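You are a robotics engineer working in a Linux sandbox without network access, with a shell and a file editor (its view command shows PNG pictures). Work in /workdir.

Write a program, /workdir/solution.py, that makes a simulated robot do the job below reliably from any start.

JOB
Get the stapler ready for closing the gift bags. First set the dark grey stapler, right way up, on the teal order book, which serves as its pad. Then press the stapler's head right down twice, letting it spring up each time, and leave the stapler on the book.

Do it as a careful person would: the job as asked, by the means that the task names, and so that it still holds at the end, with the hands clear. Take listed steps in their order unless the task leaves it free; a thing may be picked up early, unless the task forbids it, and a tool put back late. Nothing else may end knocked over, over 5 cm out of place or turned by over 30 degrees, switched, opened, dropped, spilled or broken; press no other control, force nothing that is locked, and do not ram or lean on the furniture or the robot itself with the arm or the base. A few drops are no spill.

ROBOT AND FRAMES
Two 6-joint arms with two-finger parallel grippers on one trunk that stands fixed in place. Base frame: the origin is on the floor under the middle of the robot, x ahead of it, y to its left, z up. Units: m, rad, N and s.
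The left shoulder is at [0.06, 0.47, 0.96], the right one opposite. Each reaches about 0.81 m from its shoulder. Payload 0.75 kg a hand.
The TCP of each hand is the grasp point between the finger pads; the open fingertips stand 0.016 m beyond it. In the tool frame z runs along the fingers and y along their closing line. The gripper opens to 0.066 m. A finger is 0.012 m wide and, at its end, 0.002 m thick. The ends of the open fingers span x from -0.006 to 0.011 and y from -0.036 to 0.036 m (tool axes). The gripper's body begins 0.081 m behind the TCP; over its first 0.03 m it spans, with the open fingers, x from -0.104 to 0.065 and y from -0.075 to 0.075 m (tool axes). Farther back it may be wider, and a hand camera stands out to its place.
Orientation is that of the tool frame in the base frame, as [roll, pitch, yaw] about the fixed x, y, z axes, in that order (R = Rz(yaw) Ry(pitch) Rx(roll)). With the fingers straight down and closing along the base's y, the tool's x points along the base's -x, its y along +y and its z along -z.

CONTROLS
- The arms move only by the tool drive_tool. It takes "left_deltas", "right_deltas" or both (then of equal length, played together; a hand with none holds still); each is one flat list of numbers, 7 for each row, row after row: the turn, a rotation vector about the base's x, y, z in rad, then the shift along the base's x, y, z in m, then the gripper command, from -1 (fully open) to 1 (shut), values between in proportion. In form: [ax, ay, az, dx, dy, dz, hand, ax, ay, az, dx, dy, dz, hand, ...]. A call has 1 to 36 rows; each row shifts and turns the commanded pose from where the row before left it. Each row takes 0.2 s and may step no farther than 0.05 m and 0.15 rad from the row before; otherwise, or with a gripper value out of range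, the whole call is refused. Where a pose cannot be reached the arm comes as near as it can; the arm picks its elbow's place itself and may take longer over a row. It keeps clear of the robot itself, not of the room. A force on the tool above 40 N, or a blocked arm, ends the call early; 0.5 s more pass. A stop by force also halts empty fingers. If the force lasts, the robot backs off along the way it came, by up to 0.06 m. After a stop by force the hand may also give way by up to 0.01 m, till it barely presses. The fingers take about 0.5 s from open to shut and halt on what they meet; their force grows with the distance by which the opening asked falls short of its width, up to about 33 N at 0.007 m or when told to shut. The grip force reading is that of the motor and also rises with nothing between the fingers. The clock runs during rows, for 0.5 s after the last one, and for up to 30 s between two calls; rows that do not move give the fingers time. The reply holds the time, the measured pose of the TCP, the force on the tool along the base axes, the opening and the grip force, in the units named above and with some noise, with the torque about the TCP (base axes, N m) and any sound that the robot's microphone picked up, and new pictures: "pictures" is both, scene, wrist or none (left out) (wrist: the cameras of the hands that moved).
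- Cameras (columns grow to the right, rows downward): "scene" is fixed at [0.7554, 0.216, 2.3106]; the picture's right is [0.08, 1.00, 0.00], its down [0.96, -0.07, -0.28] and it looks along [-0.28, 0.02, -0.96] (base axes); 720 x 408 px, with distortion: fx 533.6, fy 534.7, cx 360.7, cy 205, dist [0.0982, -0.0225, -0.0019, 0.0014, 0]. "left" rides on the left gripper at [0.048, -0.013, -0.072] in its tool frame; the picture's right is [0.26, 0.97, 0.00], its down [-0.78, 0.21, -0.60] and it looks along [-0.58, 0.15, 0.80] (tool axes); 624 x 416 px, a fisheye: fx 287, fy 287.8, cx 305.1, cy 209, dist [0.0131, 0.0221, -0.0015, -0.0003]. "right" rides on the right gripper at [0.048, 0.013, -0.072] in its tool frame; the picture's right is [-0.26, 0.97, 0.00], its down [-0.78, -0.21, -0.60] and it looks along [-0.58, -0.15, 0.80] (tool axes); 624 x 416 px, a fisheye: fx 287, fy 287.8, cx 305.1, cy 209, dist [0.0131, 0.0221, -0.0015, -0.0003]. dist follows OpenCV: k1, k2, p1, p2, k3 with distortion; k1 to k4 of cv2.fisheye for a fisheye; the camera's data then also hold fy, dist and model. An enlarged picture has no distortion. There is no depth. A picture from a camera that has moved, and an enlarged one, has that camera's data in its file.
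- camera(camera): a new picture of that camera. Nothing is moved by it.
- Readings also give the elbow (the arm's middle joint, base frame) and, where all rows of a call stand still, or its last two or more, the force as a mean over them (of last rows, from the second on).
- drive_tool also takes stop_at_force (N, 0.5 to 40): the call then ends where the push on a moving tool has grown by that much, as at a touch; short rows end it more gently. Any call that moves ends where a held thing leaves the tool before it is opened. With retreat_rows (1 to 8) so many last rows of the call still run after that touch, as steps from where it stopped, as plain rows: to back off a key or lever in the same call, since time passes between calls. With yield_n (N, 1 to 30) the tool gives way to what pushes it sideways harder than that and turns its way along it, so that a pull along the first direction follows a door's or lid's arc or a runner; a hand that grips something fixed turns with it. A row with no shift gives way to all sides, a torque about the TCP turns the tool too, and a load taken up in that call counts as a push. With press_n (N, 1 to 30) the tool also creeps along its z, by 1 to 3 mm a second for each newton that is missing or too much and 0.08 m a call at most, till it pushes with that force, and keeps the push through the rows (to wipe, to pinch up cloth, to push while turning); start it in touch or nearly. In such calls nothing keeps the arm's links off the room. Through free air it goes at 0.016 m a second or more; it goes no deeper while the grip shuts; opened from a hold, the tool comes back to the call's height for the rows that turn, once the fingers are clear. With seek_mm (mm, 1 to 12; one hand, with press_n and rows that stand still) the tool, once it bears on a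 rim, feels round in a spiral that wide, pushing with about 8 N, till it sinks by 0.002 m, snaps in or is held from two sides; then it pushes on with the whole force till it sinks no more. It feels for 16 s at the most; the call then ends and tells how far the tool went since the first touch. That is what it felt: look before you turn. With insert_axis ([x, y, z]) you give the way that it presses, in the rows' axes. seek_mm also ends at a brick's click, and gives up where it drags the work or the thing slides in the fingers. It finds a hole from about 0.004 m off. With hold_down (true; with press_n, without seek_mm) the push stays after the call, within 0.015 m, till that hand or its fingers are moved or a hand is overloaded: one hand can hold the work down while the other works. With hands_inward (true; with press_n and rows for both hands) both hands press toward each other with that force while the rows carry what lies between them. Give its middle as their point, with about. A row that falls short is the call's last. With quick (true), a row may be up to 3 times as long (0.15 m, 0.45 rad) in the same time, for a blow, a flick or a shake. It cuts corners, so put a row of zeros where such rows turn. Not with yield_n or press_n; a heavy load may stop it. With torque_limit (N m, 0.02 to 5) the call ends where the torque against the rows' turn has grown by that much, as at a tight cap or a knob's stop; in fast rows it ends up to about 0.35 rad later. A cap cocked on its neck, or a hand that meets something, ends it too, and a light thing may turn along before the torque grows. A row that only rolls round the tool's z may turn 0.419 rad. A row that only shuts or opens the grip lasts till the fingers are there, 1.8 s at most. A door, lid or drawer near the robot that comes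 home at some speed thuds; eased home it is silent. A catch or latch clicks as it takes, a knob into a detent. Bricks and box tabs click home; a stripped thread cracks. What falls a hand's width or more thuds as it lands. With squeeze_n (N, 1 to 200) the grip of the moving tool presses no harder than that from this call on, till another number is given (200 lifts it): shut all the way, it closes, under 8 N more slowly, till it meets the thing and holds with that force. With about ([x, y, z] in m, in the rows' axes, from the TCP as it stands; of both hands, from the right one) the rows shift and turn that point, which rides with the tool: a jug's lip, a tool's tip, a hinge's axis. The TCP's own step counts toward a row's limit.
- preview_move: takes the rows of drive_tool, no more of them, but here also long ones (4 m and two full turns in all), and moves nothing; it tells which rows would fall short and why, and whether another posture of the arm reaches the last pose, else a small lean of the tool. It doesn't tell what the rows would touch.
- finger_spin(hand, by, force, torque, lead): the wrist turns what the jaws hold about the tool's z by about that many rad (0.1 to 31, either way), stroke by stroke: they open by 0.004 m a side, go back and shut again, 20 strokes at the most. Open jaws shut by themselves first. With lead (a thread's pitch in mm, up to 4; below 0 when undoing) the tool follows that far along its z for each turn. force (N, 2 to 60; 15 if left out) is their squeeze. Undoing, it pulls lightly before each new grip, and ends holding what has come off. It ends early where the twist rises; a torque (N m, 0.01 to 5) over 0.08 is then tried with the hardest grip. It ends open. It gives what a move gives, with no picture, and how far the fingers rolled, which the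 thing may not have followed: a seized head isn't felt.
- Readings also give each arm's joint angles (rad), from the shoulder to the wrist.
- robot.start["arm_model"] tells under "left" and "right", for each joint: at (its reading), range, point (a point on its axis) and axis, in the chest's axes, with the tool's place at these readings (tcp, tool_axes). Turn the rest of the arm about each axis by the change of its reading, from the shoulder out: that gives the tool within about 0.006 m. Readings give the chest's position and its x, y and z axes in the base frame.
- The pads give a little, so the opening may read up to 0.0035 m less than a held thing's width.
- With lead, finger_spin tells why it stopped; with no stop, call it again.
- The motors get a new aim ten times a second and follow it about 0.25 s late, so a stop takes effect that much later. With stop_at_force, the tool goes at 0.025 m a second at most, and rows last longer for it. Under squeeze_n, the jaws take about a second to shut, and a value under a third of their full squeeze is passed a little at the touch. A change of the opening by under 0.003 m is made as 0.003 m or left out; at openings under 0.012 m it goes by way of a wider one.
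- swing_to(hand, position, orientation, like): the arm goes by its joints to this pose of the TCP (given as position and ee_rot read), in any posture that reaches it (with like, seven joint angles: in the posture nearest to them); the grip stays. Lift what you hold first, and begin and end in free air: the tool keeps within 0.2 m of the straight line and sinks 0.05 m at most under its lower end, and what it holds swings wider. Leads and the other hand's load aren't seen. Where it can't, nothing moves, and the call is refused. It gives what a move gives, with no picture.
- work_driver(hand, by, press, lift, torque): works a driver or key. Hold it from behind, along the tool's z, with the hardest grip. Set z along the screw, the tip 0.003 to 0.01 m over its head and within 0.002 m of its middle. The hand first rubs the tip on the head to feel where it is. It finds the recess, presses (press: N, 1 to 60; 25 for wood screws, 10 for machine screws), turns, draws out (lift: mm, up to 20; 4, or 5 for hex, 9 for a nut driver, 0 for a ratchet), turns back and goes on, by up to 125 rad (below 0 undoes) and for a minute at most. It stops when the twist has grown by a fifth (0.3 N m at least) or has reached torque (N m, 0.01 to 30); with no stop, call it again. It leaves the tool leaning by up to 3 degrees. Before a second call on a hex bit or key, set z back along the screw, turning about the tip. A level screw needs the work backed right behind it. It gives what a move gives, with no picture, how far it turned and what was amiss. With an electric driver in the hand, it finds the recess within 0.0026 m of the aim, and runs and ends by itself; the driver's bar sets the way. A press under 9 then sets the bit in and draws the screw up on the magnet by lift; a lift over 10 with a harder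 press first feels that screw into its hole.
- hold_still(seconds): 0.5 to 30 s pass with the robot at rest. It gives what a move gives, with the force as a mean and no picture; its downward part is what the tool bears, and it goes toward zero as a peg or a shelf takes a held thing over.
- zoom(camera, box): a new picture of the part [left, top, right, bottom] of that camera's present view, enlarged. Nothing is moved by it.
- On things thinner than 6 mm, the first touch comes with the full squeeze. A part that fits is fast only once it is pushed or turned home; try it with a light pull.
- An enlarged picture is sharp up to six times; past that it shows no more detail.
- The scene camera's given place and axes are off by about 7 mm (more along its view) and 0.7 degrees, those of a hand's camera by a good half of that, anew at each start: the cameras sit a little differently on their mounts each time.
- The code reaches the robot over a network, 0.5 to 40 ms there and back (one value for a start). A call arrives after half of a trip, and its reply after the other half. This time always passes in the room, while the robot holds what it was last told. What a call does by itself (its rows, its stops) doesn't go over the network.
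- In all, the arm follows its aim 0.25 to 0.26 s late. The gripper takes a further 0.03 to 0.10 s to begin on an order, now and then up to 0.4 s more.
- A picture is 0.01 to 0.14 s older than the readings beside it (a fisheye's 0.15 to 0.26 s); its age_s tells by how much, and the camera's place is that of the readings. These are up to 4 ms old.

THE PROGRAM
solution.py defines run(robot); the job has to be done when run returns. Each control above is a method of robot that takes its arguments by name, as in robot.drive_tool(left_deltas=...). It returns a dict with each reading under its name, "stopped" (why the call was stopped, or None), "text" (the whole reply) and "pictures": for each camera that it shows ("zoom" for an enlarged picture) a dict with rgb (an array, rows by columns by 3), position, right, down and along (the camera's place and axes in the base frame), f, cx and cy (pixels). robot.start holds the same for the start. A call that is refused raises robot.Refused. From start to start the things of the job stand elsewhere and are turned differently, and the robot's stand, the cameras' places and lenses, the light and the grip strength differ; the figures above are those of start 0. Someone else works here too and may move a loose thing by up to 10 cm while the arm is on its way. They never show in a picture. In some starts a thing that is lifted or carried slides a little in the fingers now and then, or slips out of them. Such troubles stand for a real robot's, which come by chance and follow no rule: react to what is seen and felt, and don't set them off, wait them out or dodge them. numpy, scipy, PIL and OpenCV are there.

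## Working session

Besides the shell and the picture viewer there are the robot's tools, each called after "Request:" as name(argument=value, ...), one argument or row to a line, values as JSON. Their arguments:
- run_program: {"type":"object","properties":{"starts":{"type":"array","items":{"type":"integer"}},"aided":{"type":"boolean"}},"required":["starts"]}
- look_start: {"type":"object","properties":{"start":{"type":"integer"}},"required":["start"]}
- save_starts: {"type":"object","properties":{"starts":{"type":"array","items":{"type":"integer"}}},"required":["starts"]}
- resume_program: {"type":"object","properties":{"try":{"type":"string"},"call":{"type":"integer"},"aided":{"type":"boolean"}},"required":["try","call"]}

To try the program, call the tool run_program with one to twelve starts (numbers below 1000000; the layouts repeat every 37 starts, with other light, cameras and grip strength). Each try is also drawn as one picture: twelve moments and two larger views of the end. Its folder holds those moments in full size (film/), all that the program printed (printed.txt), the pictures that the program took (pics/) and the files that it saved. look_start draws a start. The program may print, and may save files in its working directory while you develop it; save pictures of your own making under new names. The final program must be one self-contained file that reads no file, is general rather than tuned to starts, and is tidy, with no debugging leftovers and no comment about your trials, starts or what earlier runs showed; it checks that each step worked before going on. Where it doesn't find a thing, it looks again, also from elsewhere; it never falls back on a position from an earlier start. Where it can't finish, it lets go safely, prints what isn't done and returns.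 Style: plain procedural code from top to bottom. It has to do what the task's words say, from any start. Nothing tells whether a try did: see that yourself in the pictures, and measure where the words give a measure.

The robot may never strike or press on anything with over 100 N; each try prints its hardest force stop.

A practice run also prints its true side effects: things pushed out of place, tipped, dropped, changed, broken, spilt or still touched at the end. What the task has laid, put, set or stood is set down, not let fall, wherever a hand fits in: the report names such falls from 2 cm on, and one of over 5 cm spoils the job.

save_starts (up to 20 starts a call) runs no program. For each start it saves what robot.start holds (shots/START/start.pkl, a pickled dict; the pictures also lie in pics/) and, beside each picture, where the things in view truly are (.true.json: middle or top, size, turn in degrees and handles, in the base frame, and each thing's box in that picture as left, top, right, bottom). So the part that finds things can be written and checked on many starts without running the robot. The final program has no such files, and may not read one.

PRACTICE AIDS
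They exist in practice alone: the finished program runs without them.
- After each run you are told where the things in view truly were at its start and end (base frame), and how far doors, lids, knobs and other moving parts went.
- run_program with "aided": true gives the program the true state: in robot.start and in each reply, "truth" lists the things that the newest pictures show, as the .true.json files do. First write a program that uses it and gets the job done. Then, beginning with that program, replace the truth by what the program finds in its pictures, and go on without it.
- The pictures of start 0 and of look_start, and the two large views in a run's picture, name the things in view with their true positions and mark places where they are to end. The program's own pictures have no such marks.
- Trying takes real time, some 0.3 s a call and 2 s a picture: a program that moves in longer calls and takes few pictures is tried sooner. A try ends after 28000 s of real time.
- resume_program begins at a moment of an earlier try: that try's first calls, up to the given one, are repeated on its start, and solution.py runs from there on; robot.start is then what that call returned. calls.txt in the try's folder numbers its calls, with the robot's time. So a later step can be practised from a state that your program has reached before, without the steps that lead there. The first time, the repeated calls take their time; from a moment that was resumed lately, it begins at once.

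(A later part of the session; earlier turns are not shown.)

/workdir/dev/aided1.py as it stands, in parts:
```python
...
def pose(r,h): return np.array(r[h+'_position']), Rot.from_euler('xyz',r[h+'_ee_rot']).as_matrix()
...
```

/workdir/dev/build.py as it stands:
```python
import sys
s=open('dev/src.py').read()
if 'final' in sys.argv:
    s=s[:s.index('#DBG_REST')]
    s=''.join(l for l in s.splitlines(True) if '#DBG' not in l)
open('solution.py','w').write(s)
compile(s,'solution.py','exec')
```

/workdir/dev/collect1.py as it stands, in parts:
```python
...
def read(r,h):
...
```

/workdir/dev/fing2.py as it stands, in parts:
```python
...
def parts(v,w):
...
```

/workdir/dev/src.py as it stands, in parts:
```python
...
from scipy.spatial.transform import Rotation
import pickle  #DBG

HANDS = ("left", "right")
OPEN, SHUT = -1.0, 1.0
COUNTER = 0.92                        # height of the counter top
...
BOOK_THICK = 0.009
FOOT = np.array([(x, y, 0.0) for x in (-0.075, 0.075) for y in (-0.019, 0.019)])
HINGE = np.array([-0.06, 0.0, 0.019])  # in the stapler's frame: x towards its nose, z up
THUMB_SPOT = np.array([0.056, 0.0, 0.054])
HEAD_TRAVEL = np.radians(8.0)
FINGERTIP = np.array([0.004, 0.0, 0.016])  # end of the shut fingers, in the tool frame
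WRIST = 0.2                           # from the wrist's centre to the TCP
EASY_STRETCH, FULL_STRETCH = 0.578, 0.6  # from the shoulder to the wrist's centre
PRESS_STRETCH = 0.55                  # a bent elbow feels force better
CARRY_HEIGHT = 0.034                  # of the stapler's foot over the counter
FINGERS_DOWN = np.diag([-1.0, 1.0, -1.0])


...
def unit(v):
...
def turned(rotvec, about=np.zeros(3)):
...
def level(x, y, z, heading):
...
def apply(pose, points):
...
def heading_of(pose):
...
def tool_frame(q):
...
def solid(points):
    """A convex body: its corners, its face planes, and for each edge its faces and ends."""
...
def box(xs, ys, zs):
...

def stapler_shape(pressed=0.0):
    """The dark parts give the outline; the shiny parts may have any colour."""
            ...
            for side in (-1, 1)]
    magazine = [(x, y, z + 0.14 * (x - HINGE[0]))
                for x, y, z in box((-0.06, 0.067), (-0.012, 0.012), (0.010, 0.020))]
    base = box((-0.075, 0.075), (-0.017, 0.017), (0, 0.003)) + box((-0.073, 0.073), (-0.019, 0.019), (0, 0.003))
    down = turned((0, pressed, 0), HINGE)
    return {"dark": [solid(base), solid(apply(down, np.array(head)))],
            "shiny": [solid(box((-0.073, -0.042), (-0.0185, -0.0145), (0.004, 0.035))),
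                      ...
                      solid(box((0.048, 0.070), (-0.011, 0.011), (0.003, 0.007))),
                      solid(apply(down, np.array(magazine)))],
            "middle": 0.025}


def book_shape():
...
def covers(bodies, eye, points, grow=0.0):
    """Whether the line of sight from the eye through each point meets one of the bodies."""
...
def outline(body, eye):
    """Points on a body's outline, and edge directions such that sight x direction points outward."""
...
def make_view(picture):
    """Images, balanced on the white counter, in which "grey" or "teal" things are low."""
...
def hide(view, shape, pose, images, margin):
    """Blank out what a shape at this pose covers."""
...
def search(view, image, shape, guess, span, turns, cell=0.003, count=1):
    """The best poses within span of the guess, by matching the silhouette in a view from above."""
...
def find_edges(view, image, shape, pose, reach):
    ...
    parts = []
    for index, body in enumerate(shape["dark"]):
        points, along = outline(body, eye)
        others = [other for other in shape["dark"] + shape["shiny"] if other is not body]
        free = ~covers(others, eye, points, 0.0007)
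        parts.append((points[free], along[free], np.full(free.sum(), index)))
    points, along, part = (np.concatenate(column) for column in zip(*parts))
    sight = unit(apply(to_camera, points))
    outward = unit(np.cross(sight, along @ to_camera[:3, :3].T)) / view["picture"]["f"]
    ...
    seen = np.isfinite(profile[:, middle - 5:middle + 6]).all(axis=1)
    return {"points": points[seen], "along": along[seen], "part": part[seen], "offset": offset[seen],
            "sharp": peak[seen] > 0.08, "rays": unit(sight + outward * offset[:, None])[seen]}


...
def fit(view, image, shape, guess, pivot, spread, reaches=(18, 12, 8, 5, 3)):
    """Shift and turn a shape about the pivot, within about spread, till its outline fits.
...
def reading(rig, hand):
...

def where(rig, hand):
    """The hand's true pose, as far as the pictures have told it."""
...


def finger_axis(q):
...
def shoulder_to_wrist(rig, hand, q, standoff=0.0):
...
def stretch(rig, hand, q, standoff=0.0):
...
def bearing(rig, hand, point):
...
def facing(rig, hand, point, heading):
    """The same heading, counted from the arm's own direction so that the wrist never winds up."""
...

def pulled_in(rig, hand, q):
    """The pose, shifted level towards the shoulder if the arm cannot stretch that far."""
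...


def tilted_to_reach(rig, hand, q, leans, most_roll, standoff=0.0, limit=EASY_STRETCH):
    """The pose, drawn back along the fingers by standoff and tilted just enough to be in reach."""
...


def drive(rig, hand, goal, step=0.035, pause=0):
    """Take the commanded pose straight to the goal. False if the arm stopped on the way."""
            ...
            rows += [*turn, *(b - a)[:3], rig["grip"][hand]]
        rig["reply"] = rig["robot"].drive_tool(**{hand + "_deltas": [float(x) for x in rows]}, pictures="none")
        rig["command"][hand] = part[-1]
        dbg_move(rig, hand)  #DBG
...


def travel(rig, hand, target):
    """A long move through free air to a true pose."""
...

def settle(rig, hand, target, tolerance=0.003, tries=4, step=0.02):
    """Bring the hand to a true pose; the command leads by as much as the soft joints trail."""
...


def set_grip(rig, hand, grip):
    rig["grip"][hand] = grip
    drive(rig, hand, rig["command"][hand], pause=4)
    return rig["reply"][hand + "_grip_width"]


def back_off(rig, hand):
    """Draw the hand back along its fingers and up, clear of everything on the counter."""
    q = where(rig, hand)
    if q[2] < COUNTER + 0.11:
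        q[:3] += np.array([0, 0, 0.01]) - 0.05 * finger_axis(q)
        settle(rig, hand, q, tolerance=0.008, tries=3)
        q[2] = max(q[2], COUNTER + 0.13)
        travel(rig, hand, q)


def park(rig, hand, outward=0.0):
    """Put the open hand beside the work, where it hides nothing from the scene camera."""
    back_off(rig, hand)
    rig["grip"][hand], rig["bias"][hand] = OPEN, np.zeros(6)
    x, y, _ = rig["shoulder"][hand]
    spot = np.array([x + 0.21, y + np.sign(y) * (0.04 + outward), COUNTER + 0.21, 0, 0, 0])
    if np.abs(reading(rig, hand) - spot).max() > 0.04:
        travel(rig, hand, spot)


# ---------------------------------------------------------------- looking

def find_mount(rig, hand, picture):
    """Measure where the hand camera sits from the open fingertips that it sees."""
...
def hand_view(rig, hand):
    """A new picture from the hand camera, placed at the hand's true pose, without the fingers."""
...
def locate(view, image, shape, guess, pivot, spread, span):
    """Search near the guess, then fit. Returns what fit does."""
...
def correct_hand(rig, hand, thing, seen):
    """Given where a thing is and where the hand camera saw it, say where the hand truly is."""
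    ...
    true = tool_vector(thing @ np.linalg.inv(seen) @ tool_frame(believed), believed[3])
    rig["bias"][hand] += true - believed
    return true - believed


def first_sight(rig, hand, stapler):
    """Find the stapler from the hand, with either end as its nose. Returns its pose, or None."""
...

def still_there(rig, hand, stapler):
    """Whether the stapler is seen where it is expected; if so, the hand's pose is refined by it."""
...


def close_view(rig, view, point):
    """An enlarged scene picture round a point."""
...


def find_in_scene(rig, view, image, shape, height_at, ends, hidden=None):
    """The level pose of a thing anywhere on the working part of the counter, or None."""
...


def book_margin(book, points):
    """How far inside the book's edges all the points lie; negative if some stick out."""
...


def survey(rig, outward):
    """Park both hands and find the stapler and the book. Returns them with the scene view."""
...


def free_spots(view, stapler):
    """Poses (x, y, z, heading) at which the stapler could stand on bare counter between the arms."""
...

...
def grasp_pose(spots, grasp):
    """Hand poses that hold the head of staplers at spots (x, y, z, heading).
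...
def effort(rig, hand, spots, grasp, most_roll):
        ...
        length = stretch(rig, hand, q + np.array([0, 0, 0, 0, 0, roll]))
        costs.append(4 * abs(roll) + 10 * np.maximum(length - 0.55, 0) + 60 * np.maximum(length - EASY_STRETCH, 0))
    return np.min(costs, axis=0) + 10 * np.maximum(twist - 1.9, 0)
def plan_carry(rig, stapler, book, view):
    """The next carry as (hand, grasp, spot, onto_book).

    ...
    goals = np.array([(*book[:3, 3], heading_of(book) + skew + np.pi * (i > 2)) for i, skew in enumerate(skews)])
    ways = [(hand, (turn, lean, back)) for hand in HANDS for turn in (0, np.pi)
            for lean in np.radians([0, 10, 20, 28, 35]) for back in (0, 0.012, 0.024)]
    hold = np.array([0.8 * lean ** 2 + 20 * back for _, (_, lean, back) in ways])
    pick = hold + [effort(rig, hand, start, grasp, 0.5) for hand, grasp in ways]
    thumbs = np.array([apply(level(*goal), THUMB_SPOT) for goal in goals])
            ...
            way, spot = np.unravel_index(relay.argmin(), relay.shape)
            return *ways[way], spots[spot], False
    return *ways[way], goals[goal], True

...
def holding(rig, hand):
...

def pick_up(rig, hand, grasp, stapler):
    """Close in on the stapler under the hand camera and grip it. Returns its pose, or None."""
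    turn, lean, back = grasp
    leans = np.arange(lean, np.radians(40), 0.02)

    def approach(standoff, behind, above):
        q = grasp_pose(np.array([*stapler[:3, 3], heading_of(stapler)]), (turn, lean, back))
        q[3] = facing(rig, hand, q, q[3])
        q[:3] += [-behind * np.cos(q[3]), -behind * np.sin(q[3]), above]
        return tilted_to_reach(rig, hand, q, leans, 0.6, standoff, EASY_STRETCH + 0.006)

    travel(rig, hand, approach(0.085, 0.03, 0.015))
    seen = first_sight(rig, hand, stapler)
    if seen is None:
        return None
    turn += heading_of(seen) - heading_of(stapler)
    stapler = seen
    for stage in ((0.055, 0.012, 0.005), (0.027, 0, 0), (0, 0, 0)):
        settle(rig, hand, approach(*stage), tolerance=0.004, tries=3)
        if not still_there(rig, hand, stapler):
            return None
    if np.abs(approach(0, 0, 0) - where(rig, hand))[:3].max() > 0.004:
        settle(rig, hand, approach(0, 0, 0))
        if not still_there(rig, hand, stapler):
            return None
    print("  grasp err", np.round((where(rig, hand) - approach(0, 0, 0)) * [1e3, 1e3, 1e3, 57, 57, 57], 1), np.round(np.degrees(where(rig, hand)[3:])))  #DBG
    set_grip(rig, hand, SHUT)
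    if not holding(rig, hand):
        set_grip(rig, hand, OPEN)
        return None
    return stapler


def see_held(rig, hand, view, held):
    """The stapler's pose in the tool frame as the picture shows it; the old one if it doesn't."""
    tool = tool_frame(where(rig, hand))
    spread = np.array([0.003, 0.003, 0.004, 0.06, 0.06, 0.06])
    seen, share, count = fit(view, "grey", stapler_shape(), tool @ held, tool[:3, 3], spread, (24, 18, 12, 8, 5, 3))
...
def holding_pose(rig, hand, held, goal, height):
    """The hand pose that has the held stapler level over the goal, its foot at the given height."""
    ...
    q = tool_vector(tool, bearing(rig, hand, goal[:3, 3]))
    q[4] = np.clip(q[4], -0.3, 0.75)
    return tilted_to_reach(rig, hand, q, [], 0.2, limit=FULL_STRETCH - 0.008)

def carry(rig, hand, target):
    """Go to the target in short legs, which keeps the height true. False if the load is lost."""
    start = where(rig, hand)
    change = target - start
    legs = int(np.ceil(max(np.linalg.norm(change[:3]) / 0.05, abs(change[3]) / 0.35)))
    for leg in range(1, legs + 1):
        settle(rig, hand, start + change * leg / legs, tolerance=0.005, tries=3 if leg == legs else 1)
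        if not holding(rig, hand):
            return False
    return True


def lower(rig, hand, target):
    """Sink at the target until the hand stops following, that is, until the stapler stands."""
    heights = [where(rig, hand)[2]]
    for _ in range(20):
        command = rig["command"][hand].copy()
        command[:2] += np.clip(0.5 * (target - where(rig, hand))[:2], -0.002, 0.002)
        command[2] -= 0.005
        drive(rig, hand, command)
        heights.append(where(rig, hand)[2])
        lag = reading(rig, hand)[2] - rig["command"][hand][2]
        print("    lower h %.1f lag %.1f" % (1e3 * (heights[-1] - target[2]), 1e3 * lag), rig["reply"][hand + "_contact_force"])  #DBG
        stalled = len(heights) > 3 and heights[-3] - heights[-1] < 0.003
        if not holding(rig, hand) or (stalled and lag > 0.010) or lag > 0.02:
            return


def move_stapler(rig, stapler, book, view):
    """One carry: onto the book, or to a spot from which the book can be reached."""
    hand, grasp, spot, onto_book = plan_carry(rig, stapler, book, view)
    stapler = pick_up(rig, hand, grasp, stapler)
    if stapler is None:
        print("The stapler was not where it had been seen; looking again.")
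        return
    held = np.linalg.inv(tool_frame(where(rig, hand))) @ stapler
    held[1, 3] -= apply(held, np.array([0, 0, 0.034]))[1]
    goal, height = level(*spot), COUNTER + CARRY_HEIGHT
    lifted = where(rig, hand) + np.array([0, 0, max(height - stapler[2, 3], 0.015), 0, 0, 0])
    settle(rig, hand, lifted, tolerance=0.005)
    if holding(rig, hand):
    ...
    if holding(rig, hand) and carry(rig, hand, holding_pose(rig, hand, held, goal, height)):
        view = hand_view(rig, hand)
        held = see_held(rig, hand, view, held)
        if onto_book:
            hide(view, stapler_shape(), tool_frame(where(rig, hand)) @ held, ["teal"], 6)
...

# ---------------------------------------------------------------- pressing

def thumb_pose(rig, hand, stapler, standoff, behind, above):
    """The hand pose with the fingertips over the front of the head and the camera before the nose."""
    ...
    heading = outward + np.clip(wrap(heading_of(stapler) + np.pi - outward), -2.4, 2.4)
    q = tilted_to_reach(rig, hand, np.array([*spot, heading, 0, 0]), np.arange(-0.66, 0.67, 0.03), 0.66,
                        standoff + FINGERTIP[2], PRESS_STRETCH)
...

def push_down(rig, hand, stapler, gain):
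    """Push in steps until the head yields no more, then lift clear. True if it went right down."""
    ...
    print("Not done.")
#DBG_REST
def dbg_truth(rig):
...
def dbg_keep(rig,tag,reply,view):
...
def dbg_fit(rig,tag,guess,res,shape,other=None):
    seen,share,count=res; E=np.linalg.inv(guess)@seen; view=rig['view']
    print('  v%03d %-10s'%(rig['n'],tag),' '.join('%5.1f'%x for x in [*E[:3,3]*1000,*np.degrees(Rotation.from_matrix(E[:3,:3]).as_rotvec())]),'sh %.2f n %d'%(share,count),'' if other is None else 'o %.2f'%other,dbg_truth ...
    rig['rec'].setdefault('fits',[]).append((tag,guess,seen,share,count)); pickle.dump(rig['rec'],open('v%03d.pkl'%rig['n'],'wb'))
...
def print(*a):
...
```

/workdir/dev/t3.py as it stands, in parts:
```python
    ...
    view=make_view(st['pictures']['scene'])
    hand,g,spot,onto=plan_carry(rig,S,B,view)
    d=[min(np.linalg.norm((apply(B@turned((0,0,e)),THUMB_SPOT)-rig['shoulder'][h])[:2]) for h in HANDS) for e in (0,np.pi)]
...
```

View /workdir/dev/v.png

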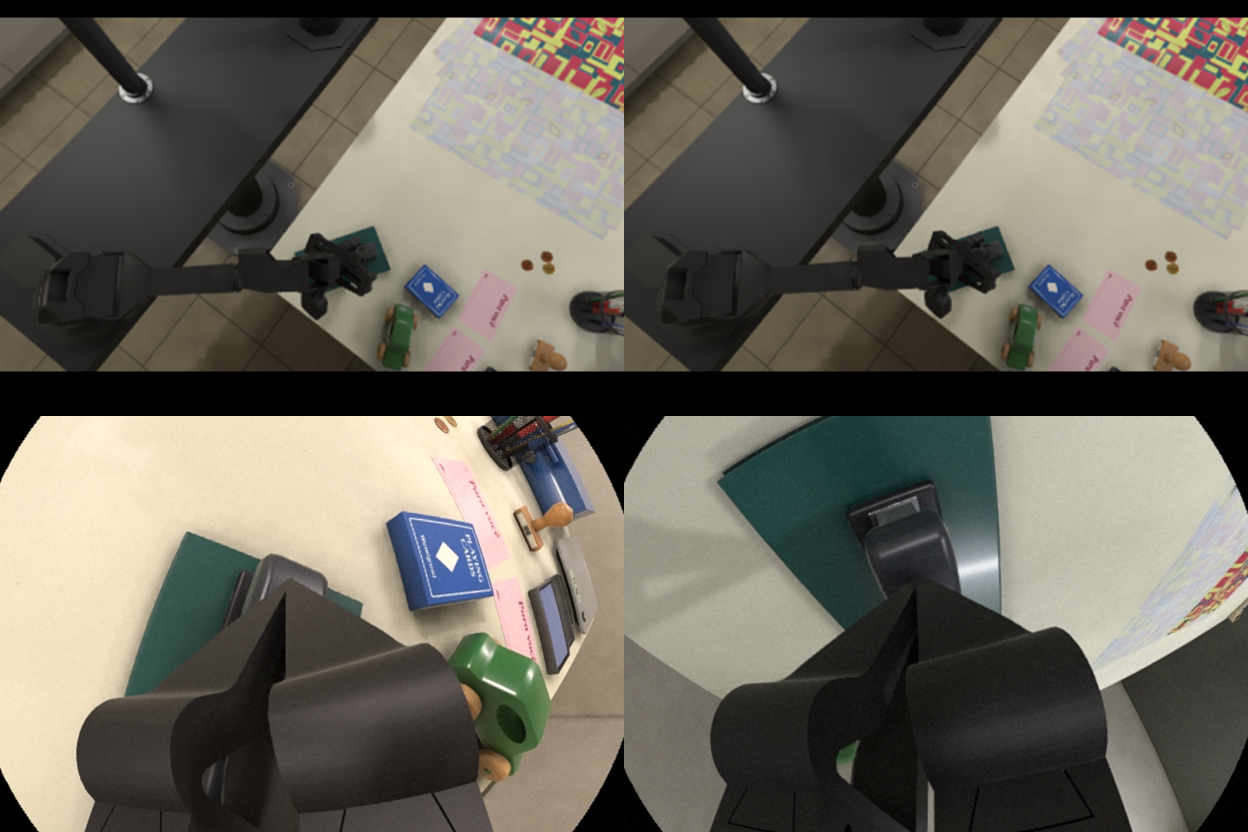

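```bash
cd /workdir; cp dev/src.py dev/src_v1.py; python3 - <<'E'
s=open('dev/src.py').read()
def rep(a,b,n=1):
    global s
    assert s.count(a)>=1,a
    s=s.replace(a,b)
def between(a,b,new):
    global s
    i=s.index(a); j=s.index(b,i); s=s[:i]+new+s[j:]

rep('HEAD_TRAVEL = np.radians(8.0)\n','')
rep('CARRY_HEIGHT = 0.034 ','CARRY_HEIGHT = 0.032 ')
rep('''FINGERS_DOWN = np.diag([-1.0, 1.0, -1.0])
''','''FIRM = 37.0                           # a push just short of the force at which the arm stops
FINGERS_DOWN = np.diag([-1.0, 1.0, -1.0])
LOOKOUTS = (("right", 0.4, -0.06), ("left", 0.4, 0.12), ("right", 0.4, -0.24), ("left", 0.45, 0.28))
''')
rep('def stapler_shape(pressed=0.0):','def stapler_shape():')
rep('''    down = turned((0, pressed, 0), HINGE)
''','')
rep('solid(apply(down, np.array(head)))','solid(head)')
rep('solid(apply(down, np.array(magazine)))','solid(magazine)')
rep('''    magazine = [(x, y, z + 0.14 * (x - HINGE[0]))
                for x, y, z in box((-0.06, 0.067), (-0.012, 0.012), (0.010, 0.020))]
''','''    magazine = [(x, y, z + 0.14 * x) for x, y, z in box((-0.06, 0.067), (-0.012, 0.012), (0.0184, 0.0284))]
''')
rep('''HINGE = np.array([-0.06, 0.0, 0.019])  # in the stapler's frame: x towards its nose, z up
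THUMB_SPOT = np.array([0.056, 0.0, 0.054])
''','''THUMB_SPOT = np.array([0.056, 0.0, 0.054])  # in the stapler's frame: x towards its nose, z up
''')
# edges
rep('''    for index, body in enumerate(shape["dark"]):
        points, along = outline(body, eye)
        others = [other for other in shape["dark"] + shape["shiny"] if other is not body]
        free = ~covers(others, eye, points, 0.0007)
        parts.append((points[free], along[free], np.full(free.sum(), index)))
    points, along, part = (np.concatenate(column) for column in zip(*parts))
''','''    for body in shape["dark"]:
        points, along = outline(body, eye)
        others = [other for other in shape["dark"] + shape["shiny"] if other is not body]
        free = ~covers(others, eye, points, 0.0007) & (np.linalg.norm(points - eye, axis=1) > 0.05)
        parts.append((points[free], along[free]))
    points, along = (np.concatenate(column) for column in zip(*parts))
''')
rep('"along": along[seen], "part": part[seen], ','"along": along[seen], ')
# moving
between('def pulled_in(','def tilted_to_reach(','''def pulled_in(rig, hand, q, limit=FULL_STRETCH):
    """The pose, shifted level towards the shoulder if the arm would stretch beyond the limit."""
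    arm = shoulder_to_wrist(rig, hand, q)
    excess = np.hypot(*arm[:2]) - np.sqrt(max(limit ** 2 - arm[2] ** 2, 0.01))
    return q - np.array([*unit(arm[:2]), 0, 0, 0, 0]) * max(excess, 0)


''')
rep('''        rig["reply"] = rig["robot"].drive_tool(**{hand + "_deltas": [float(x) for x in rows]}, pictures="none")
''','''        try:
            rig["reply"] = rig["robot"].drive_tool(**{hand + "_deltas": list(map(float, rows))}, pictures="none")
        except rig["robot"].Refused as refusal:
            print("A move was refused:", refusal)
            return False
''')
between('def settle(','def set_grip(','''def settle(rig, hand, target, tolerance=0.003, tries=4, limit=FULL_STRETCH):
    """Bring the hand to a true pose; the command leads by as much as the soft joints trail."""
    aim = pulled_in(rig, hand, target - rig["bias"][hand], limit)
    most_lead = np.array([0.015, 0.015, 0.035, 0.06, 0.06, 0.06])
    for _ in range(tries):
        lead = np.clip(rig["command"][hand] - reading(rig, hand), -most_lead, most_lead)
        if not drive(rig, hand, aim + lead, step=0.02):
            return
        error = aim - reading(rig, hand)
        if np.abs(error[:3]).max() < tolerance and np.abs(error[3:]).max() < 0.03:
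            return


''')
rep('''    drive(rig, hand, rig["command"][hand], pause=4)
    return rig["reply"][hand + "_grip_width"]
''','''    drive(rig, hand, rig["command"][hand], pause=4)
''')
rep('''def where(rig, hand):''','''def force(rig, hand):
    return np.array(rig["reply"][hand + "_contact_force"])


def where(rig, hand):''')
between('def back_off(','# ---------------------------------------------------------------- looking','''def back_off(rig, hand):
    """Draw the hand back along its fingers and up, clear of everything on the counter."""
    q = where(rig, hand)
    if q[2] < COUNTER + 0.11:
        q[:3] += np.array([0, 0, 0.015]) - 0.05 * finger_axis(q)
        settle(rig, hand, q, tolerance=0.008, tries=3, limit=EASY_STRETCH + 0.01)
        q[2] = max(q[2], COUNTER + 0.13)
        travel(rig, hand, pulled_in(rig, hand, q, EASY_STRETCH))


def park(rig, hand):
    """Put the open hand beside the work, where it hides nothing from the scene camera."""
    back_off(rig, hand)
    rig["grip"][hand], rig["bias"][hand] = OPEN, np.zeros(6)
    x, y, _ = rig["shoulder"][hand]
    spot = np.array([x + 0.21, y + np.sign(y) * 0.04, COUNTER + 0.21, 0, 0, 0])
    if np.abs(reading(rig, hand) - spot).max() > 0.04:
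        travel(rig, hand, spot)


''')
rep('''    rig["bias"][hand] += true - believed
    return true - believed
''','''    rig["bias"][hand] += true - believed
''')
between('def still_there(','def close_view(','''def still_there(rig, hand, view, stapler):
    """Whether the stapler is seen where it is expected; a clear sight refines the hand's pose."""
    spread = np.array([0.004, 0.004, 0.003, 0.015, 0.015, 0.03])
    seen, share, count = fit(view, "grey", stapler_shape(), stapler, where(rig, hand)[:3], spread)
    dbg_fit(rig, "again", stapler, (seen, share, count), stapler_shape())  #DBG
    if share < 0.55 or count < 30 or np.linalg.norm(seen[:3, 3] - stapler[:3, 3]) > 0.015:
        return False
    if share > 0.7:
        correct_hand(rig, hand, stapler, seen)
    return True


''')
between('def find_in_scene(','def book_margin(','''def find_thing(rig, view, image, shape, height_at, ends):
    """The level pose of a thing anywhere on the working part of the counter, or None."""
    spread = np.array([0.02, 0.02, 0.006, 0.02, 0.02, 0.1])
    middle = level(0.5, 0, height_at(np.array([0.5, 0, COUNTER])), 0)
    for rough in search(view, image, shape, middle, 0.42, np.radians(np.arange(0, 180, 10)), 0.004, 3):
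        rough[2, 3] = height_at(rough[:3, 3])
        near = view if view["picture"].get("model") == "fisheye" else close_view(rig, view, rough[:3, 3])
        fits = [locate(near, image, shape, rough @ turned((0, 0, end)), rough[:3, 3], spread, 0.025)
                for end in ends]
        seen, share, count = max(fits, key=lambda result: result[1])
        dbg_fit(rig, "scene " + image, rough, (seen, share, count), shape, min(f[1] for f in fits))  #DBG
        if share > 0.65 and count > 130:
            return level(*seen[:2, 3], height_at(seen[:3, 3]), heading_of(seen))
    return None


''')
between('def survey(','def free_spots(','''def look_from(rig, hand, x, y):
    """A view from the hand camera, held high over a point of the counter."""
    q = np.array([x, y, COUNTER + 0.17, 0, 0, 0])
    q[3] = bearing(rig, hand, q)
    travel(rig, hand, tilted_to_reach(rig, hand, q, np.arange(0, 0.7, 0.05), 0.0))
    view = hand_view(rig, hand)
    park(rig, hand)
    return view


def survey(rig):
    """Park both hands and find the stapler and the book: from above, failing that from the hands.

    Returns their poses, each None if it was not found, and the scene view.
    """
    for hand in HANDS:
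        park(rig, hand)
    reply = rig["robot"].camera(camera="scene")
    scene = make_view(reply["pictures"]["scene"])
    dbg_keep(rig, "scene", reply, scene)  #DBG
    stapler = book = None

    def ground(point):
        return COUNTER + BOOK_THICK * (book is not None and book_margin(book, point) > 0)

    for view in itertools.chain([scene], (look_from(rig, *lookout) for lookout in LOOKOUTS)):
        if DBG_NO_SCENE and view is scene: continue  #DBG
        found = find_thing(rig, view, "teal", book_shape(), lambda point: COUNTER + BOOK_THICK, [0])
        book = book if found is None else found
        found = find_thing(rig, view, "grey", stapler_shape(), ground, [0, np.pi])
        stapler = stapler if found is None else found
        if stapler is not None and book is not None:
            stapler[2, 3] = ground(stapler[:3, 3])
            break
    return stapler, book, scene


''')
rep('''    ways = [(hand, (turn, lean, back)) for hand in HANDS for turn in (0, np.pi)
            for lean in np.radians([0, 10, 20, 28, 35]) for back in (0, 0.012, 0.024)]
    hold = np.array([0.8 * lean ** 2 + 20 * back for _, (_, lean, back) in ways])
''','''    slants = [(0, 0), (10, 0), (20, 0), (28, 0), (35, 0), (35, 0.012), (41, 0.012), (41, 0.024), (47, 0.024), (47, 0.04)]
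    ways = [(hand, (turn, np.radians(lean), back)) for hand in HANDS for turn in (0, np.pi) for lean, back in slants]
    hold = np.array([0.8 * lean ** 2 + 5 * max(lean - 0.6, 0) + 30 * back for _, (_, lean, back) in ways])
''')
rep('costs.append(4 * abs(roll) + 10 * np.maximum(length - 0.55, 0) + 60 * np.maximum(length - EASY_STRETCH, 0))',
    'costs.append(4 * abs(roll) + 10 * np.maximum(length - 0.55, 0) + 120 * np.maximum(length - EASY_STRETCH, 0))')
between('def pick_up(','def see_held(','''def pick_up(rig, hand, grasp, stapler):
    """Close in on the stapler under the hand camera and grip it. Returns its pose, or None."""
    turn, lean, back = grasp
    leans = np.arange(lean, max(np.radians(39), lean + 0.05), 0.02)

    def approach(standoff, behind, above):
        q = grasp_pose(np.array([*stapler[:3, 3], heading_of(stapler)]), (turn, lean, back))
        q[3] = facing(rig, hand, q, q[3])
        q[:3] += [-behind * np.cos(q[3]), -behind * np.sin(q[3]), above]
        return tilted_to_reach(rig, hand, q, leans, 0.6, standoff, EASY_STRETCH + 0.006)

    travel(rig, hand, approach(0.085, 0.03, 0.015))
    seen = first_sight(rig, hand, stapler)
    if seen is None:
        return None
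    turn += heading_of(seen) - heading_of(stapler)
    stapler = seen
    for index, stage in enumerate([(0.055, 0.012, 0.005), (0.027, 0, 0), (0, 0, 0), (0, 0, 0)]):
        settle(rig, hand, approach(*stage), tolerance=0.004 if index < 3 else 0.003, tries=3)
        if not still_there(rig, hand, hand_view(rig, hand), stapler):
            return None
        miss = np.abs(approach(0, 0, 0) - where(rig, hand))[:3].max()
        if miss < 0.004:
            break
    print("  grasp err", np.round((where(rig, hand) - approach(0, 0, 0)) * [1e3, 1e3, 1e3, 57, 57, 57], 1), np.round(np.degrees(where(rig, hand)[3:])), "%.3f" % stretch(rig, hand, reading(rig, hand)))  #DBG
    if miss > 0.014:
        return None
    set_grip(rig, hand, SHUT)
    if not holding(rig, hand):
        set_grip(rig, hand, OPEN)
        return None
    return stapler


''')
rep('q[4] = np.clip(q[4], -0.3, 0.75)','q[4] = np.clip(q[4], -0.3, 0.85)')
between('def carry(','# ---------------------------------------------------------------- pressing','''def carry(rig, hand, target):
    """Go to the target in short legs, which keeps the height true. False if the load is lost."""
    start = where(rig, hand)
    change = target - start
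    legs = int(np.ceil(max(np.linalg.norm(change[:3]) / 0.05, abs(change[3]) / 0.35)))
    for leg in range(1, legs + 1):
        if leg < legs:
            settle(rig, hand, start + change * leg / legs, tries=1, limit=EASY_STRETCH + 0.006)
        else:
            settle(rig, hand, target, tolerance=0.005, tries=3)
        if not holding(rig, hand):
            return False
    return True


def lower(rig, hand, target):
    """Sink at the target until the hand stops following and the stapler bears on something."""
    heights = [where(rig, hand)[2]]
    for _ in range(24):
        command = rig["command"][hand].copy()
        command[:3] += [*np.clip(0.5 * (target - where(rig, hand))[:2], -0.002, 0.002), -0.005]
        went = drive(rig, hand, command)
        heights.append(where(rig, hand)[2])
        print("    lower h %.1f" % (1e3 * (heights[-1] - target[2])), rig["reply"][hand + "_contact_force"])  #DBG
        stalled = len(heights) > 2 and heights[-3] - heights[-1] < 0.002
        needed = 11 if heights[-1] < target[2] + 0.01 else 18
        if not went or not holding(rig, hand) or (stalled and force(rig, hand)[2] > needed):
            return


def move_stapler(rig, stapler, book, view):
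    """One carry: onto the book, or to a spot from which the book can be reached."""
    hand, grasp, spot = plan_carry(rig, stapler, book, view)
    stapler = pick_up(rig, hand, grasp, stapler)
    if stapler is None:
        print("The stapler could not be taken where it had been seen; looking again.")
        return
    held = np.linalg.inv(tool_frame(where(rig, hand))) @ stapler
    held[1, 3] -= apply(held, np.array([0, 0, 0.034]))[1]
    goal, height = level(*spot), COUNTER + CARRY_HEIGHT
    lifted = where(rig, hand) + np.array([0, 0, height - stapler[2, 3], 0, 0, 0])
    settle(rig, hand, lifted, tolerance=0.006, limit=EASY_STRETCH + 0.008)
    for _ in range(2):
        if holding(rig, hand):
            held = see_held(rig, hand, held)
            carry(rig, hand, holding_pose(rig, hand, held, goal, height))
    if holding(rig, hand):
        lower(rig, hand, holding_pose(rig, hand, held, goal, goal[2, 3]))
        hand_view(rig, hand); print("  placed", dbg_truth(rig), rig["reply"][hand + "_grip_width"])  #DBG
    if not holding(rig, hand):
        print("The stapler slipped from the fingers; looking for it.")
        hand_view(rig, hand); print("  slipped", dbg_truth(rig), rig["reply"][hand + "_grip_width"])  #DBG
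        return
    drive(rig, hand, rig["command"][hand] + np.array([0, 0, 0.012, 0, 0, 0]))
    set_grip(rig, hand, OPEN)


''')
rep('def see_held(rig, hand, view, held):','def see_held(rig, hand, held):')
rep('''    tool = tool_frame(where(rig, hand))
    spread = np.array([0.003, 0.003, 0.004, 0.06''','''    view = hand_view(rig, hand)
    tool = tool_frame(where(rig, hand))
    spread = np.array([0.003, 0.003, 0.004, 0.06''')
rep('return *ways[way], spots[spot], False','return *ways[way], spots[spot]')
rep('return *ways[way], goals[goal], True','return *ways[way], goals[goal]')
rep('The next carry as (hand, grasp, spot, onto_book).','The next carry as (hand, grasp, spot).')
rep('''    """Go to the target in short legs, which keeps the height true. False if the load is lost."""''','''    """Go to the target in short legs, which keeps the height true. Stops if the load is lost."""''')
rep('''        if not holding(rig, hand):
            return False
    return True


def lower''','''        if not holding(rig, hand):
            return


def lower''')
rep('np.arange(-0.66, 0.67, 0.03), 0.66','np.arange(-0.57, 0.67, 0.03), 0.66')
between('def push_down(','#DBG_REST','''def push_down(rig, hand, stapler):
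    """Push in steps until the head yields no more, then lift clear. True if it went right down."""
    top, start = rig["command"][hand].copy(), where(rig, hand)
    touch, sunk, give, went = None, 0.0, 1.0, True
    for _ in range(30):
        before, push = where(rig, hand), np.linalg.norm(force(rig, hand))
        if not went or sunk > 0.022 or before[2] < start[2] - 0.05 or (touch is not None and push > FIRM):
            break
        # The fingertips follow the head's arc, which runs a little towards the nose.
        drift = before[:2] - start[:2] - 0.22 * sunk * stapler[:2, 0]
        depth = np.clip((FIRM + 1 - push) / 1000, 0.002, 0.007)
        step = np.array([*np.clip(-0.6 * drift, -0.003, 0.003), -depth, 0, 0, 0])
        went = drive(rig, hand, rig["command"][hand] + step, step=0.002 if push > 30 else 0.01)
        if went and (touch is not None or force(rig, hand)[2] > 11):
            height = where(rig, hand)[2]
            touch = height if touch is None else touch
            sunk, give = touch - height, (before[2] - height) / depth
        rig["truth"] = rig["robot"].camera(camera=hand).get("truth") if force(rig, hand)[2] > 27 and rig["truth"] is not None or force(rig, hand)[2] > 27 and "truth" in rig["robot"].start else None  #DBG
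        print("    push", np.round((where(rig, hand) - start) * [1e3, 1e3, 1e3, 57, 57, 57], 1), "lag %.1f" % (1e3 * depth), force(rig, hand).tolist(), dbg_truth(rig))  #DBG
        if sunk > 0.012 and give < 0.1 and force(rig, hand)[2] > 30:
            break
    on_head = 0.008 < sunk <= 0.022 and before[2] >= start[2] - 0.05
    if on_head and went and give >= 0.1:
        # The head was still yielding at the limit of a slow push: one firm stroke takes it home.
        drive(rig, hand, rig["command"][hand] - np.array([0, 0, 0.02, 0, 0, 0]))
    print("  pressed sunk %.1f give %.2f went %s touch %.1f" % (1e3 * sunk, give, went, 1e3 * (start[2] - (touch or 0))))  #DBG
    drive(rig, hand, top, step=0.012)
    drive(rig, hand, top + np.array([0, 0, 0.025, 0, 0, 0]), step=0.012)
    return on_head and (went or sunk > 0.012)


def ready_to_press(rig, hand, stapler, book):
    """Look from over the nose whether the stapler is in place, on the book, with its head up."""
    settle(rig, hand, thumb_pose(rig, hand, stapler, 0.0, 0, 0.03), tolerance=0.004, tries=5)
    set_grip(rig, hand, OPEN)
    view, spread = hand_view(rig, hand), np.array([0.015, 0.015, 0.002, 0.015, 0.015, 0.08])
    if not still_there(rig, hand, view, stapler):
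        return False
    hide(view, stapler_shape(), stapler, ["teal"], 5)
    seen, share, count = locate(view, "teal", book_shape(), book, book[:3, 3], spread, 0.06)
    dbg_fit(rig, "book %.0f" % (1e3 * book_margin(seen, apply(stapler, FOOT))), book, (seen, share, count), book_shape())  #DBG
    return share < 0.8 or count < 150 or book_margin(seen, apply(stapler, FOOT)) > -0.015


def press_head(rig, stapler, book, wanted):
    """Press the head up to the wanted number of times. Returns how many presses were confirmed."""
    spot = apply(stapler, THUMB_SPOT)
    hand = min(HANDS, key=lambda h: np.linalg.norm(spot - rig["shoulder"][h]))
    travel(rig, hand, thumb_pose(rig, hand, stapler, 0.055, 0.02, 0.01))
    seen = first_sight(rig, hand, stapler)
    if seen is None:
        return 0
    if seen is not stapler:
        stapler = seen
        travel(rig, hand, thumb_pose(rig, hand, stapler, 0.055, 0.02, 0.01))
        if first_sight(rig, hand, stapler) is not stapler:
            return 0
    done = 0
    while ready_to_press(rig, hand, stapler, book) and done < wanted:
        set_grip(rig, hand, SHUT)
        settle(rig, hand, thumb_pose(rig, hand, stapler, 0.0, 0, 0.016), tolerance=0.002)
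        print("  press pose", hand, np.round(np.degrees(where(rig, hand)[3:])), stretch(rig, hand, reading(rig, hand)))  #DBG
        if not push_down(rig, hand, stapler):
            print("The head was not felt to go right down; looking again.")
            break
        done += 1
    return done


# ---------------------------------------------------------------- the job

def run(robot):
    start = robot.start
    rig = {"robot": robot, "reply": start,
           "shoulder": {h: np.add(start["chest position"], start["arm_model"][h]["point"][1]) for h in HANDS},
           "command": {h: np.zeros(6) for h in HANDS}, "grip": dict.fromkeys(HANDS, OPEN),
           "bias": {h: np.zeros(6) for h in HANDS}, "mount": {}, "mount_share": dict.fromkeys(HANDS, -1.0)}
    for hand in HANDS:
        rig["command"][hand] = reading(rig, hand)
        find_mount(rig, hand, start["pictures"][hand])
    presses, on_book = 0, False
    for rounds_left in range(12, -1, -1):
        stapler, book, view = survey(rig)
        if stapler is None or book is None:
            print("The stapler and the book were not both found.")
            on_book = False
            continue
        margin = book_margin(book, apply(stapler, FOOT))
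        on_book = margin > (0.003 if presses == 0 else -0.005)
        print("survey margin %.1f" % (1e3 * margin), dbg_truth(rig), rig["reply"]["time"])  #DBG
        if on_book and presses == 2:
            print("Done: the stapler stands on the book and its head was pressed twice.")
            return
        if rounds_left and on_book:
            presses += press_head(rig, stapler, book, 2 - presses)
        elif rounds_left:
            move_stapler(rig, stapler, book, view)
    if not on_book:
        print("Not done: the stapler is not seen to stand on the book.")
    if presses < 2:
        print(f"Not done: the head was pressed right down {presses} of 2 times.")
''')
rep('import pickle  #DBG\n','import pickle  #DBG\nDBG_NO_SCENE = False  #DBG\n')
rep("if tag in('held','book')","if tag in('held',)")
open('dev/src.py','w').write(s)
E
python3 dev/build.py; sed -i 's/hand,g,spot,onto=plan_carry(rig,S,B,view)/hand,g,spot=plan_carry(rig,S,B,view); onto=spot[2]>0.925/' dev/t3.py; python3 dev/t3.py | sed -e 's/S \[.*|//' | paste - - -
```

```text
0  left 0 10 0 RELAY -90 0.55	1  left 0 20 0 RELAY -90 0.57	2  left 180 20 0 RELAY 75 0.49
3  left 0 28 0 direct -19 0.55	4  left 180 28 0 direct -180 0.53	5  left 0 28 0 RELAY -75 0.54
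6  right 0 47 24 direct 93 0.58	7  left 0 20 0 RELAY -75 0.52	8  left 180 28 0 direct 175 0.54
9  left 0 10 0 RELAY -90 0.57	10  left 0 10 0 RELAY -75 0.54	11  left 0 10 0 RELAY -90 0.55
12  left 0 35 0 direct -106 0.51	13  left 0 0 0 RELAY -135 0.51	14  left 0 28 0 RELAY -90 0.53
15  left 180 10 0 RELAY 75 0.49	16  left 180 20 0 RELAY 75 0.48	17  left 180 35 12 direct 121 0.57
18  left 180 0 0 RELAY 60 0.47	19  left 180 28 0 RELAY 75 0.42	20  left 180 0 0 RELAY -135 0.53
21  left 180 41 12 RELAY 90 0.54	22  left 180 35 0 direct 163 0.54	23  right 0 35 0 direct 23 0.50
24  left 0 20 0 RELAY -90 0.54	25  left 180 20 0 RELAY -135 0.52	26  left 180 20 0 RELAY 90 0.52
27  right 0 28 0 direct -2 0.49	28  left 180 28 0 RELAY 90 0.49	29  left 180 10 0 RELAY 60 0.50
30  left 180 28 0 RELAY 90 0.53	31  right 180 41 12 direct -119 0.55	32  right 180 10 0 direct 151 0.36
33  left 0 28 0 direct -5 0.61	34  left 180 20 0 direct 160 0.52	35  left 0 35 0 direct -69 0.50
36  left 180 10 0 RELAY 90 0.49		
```

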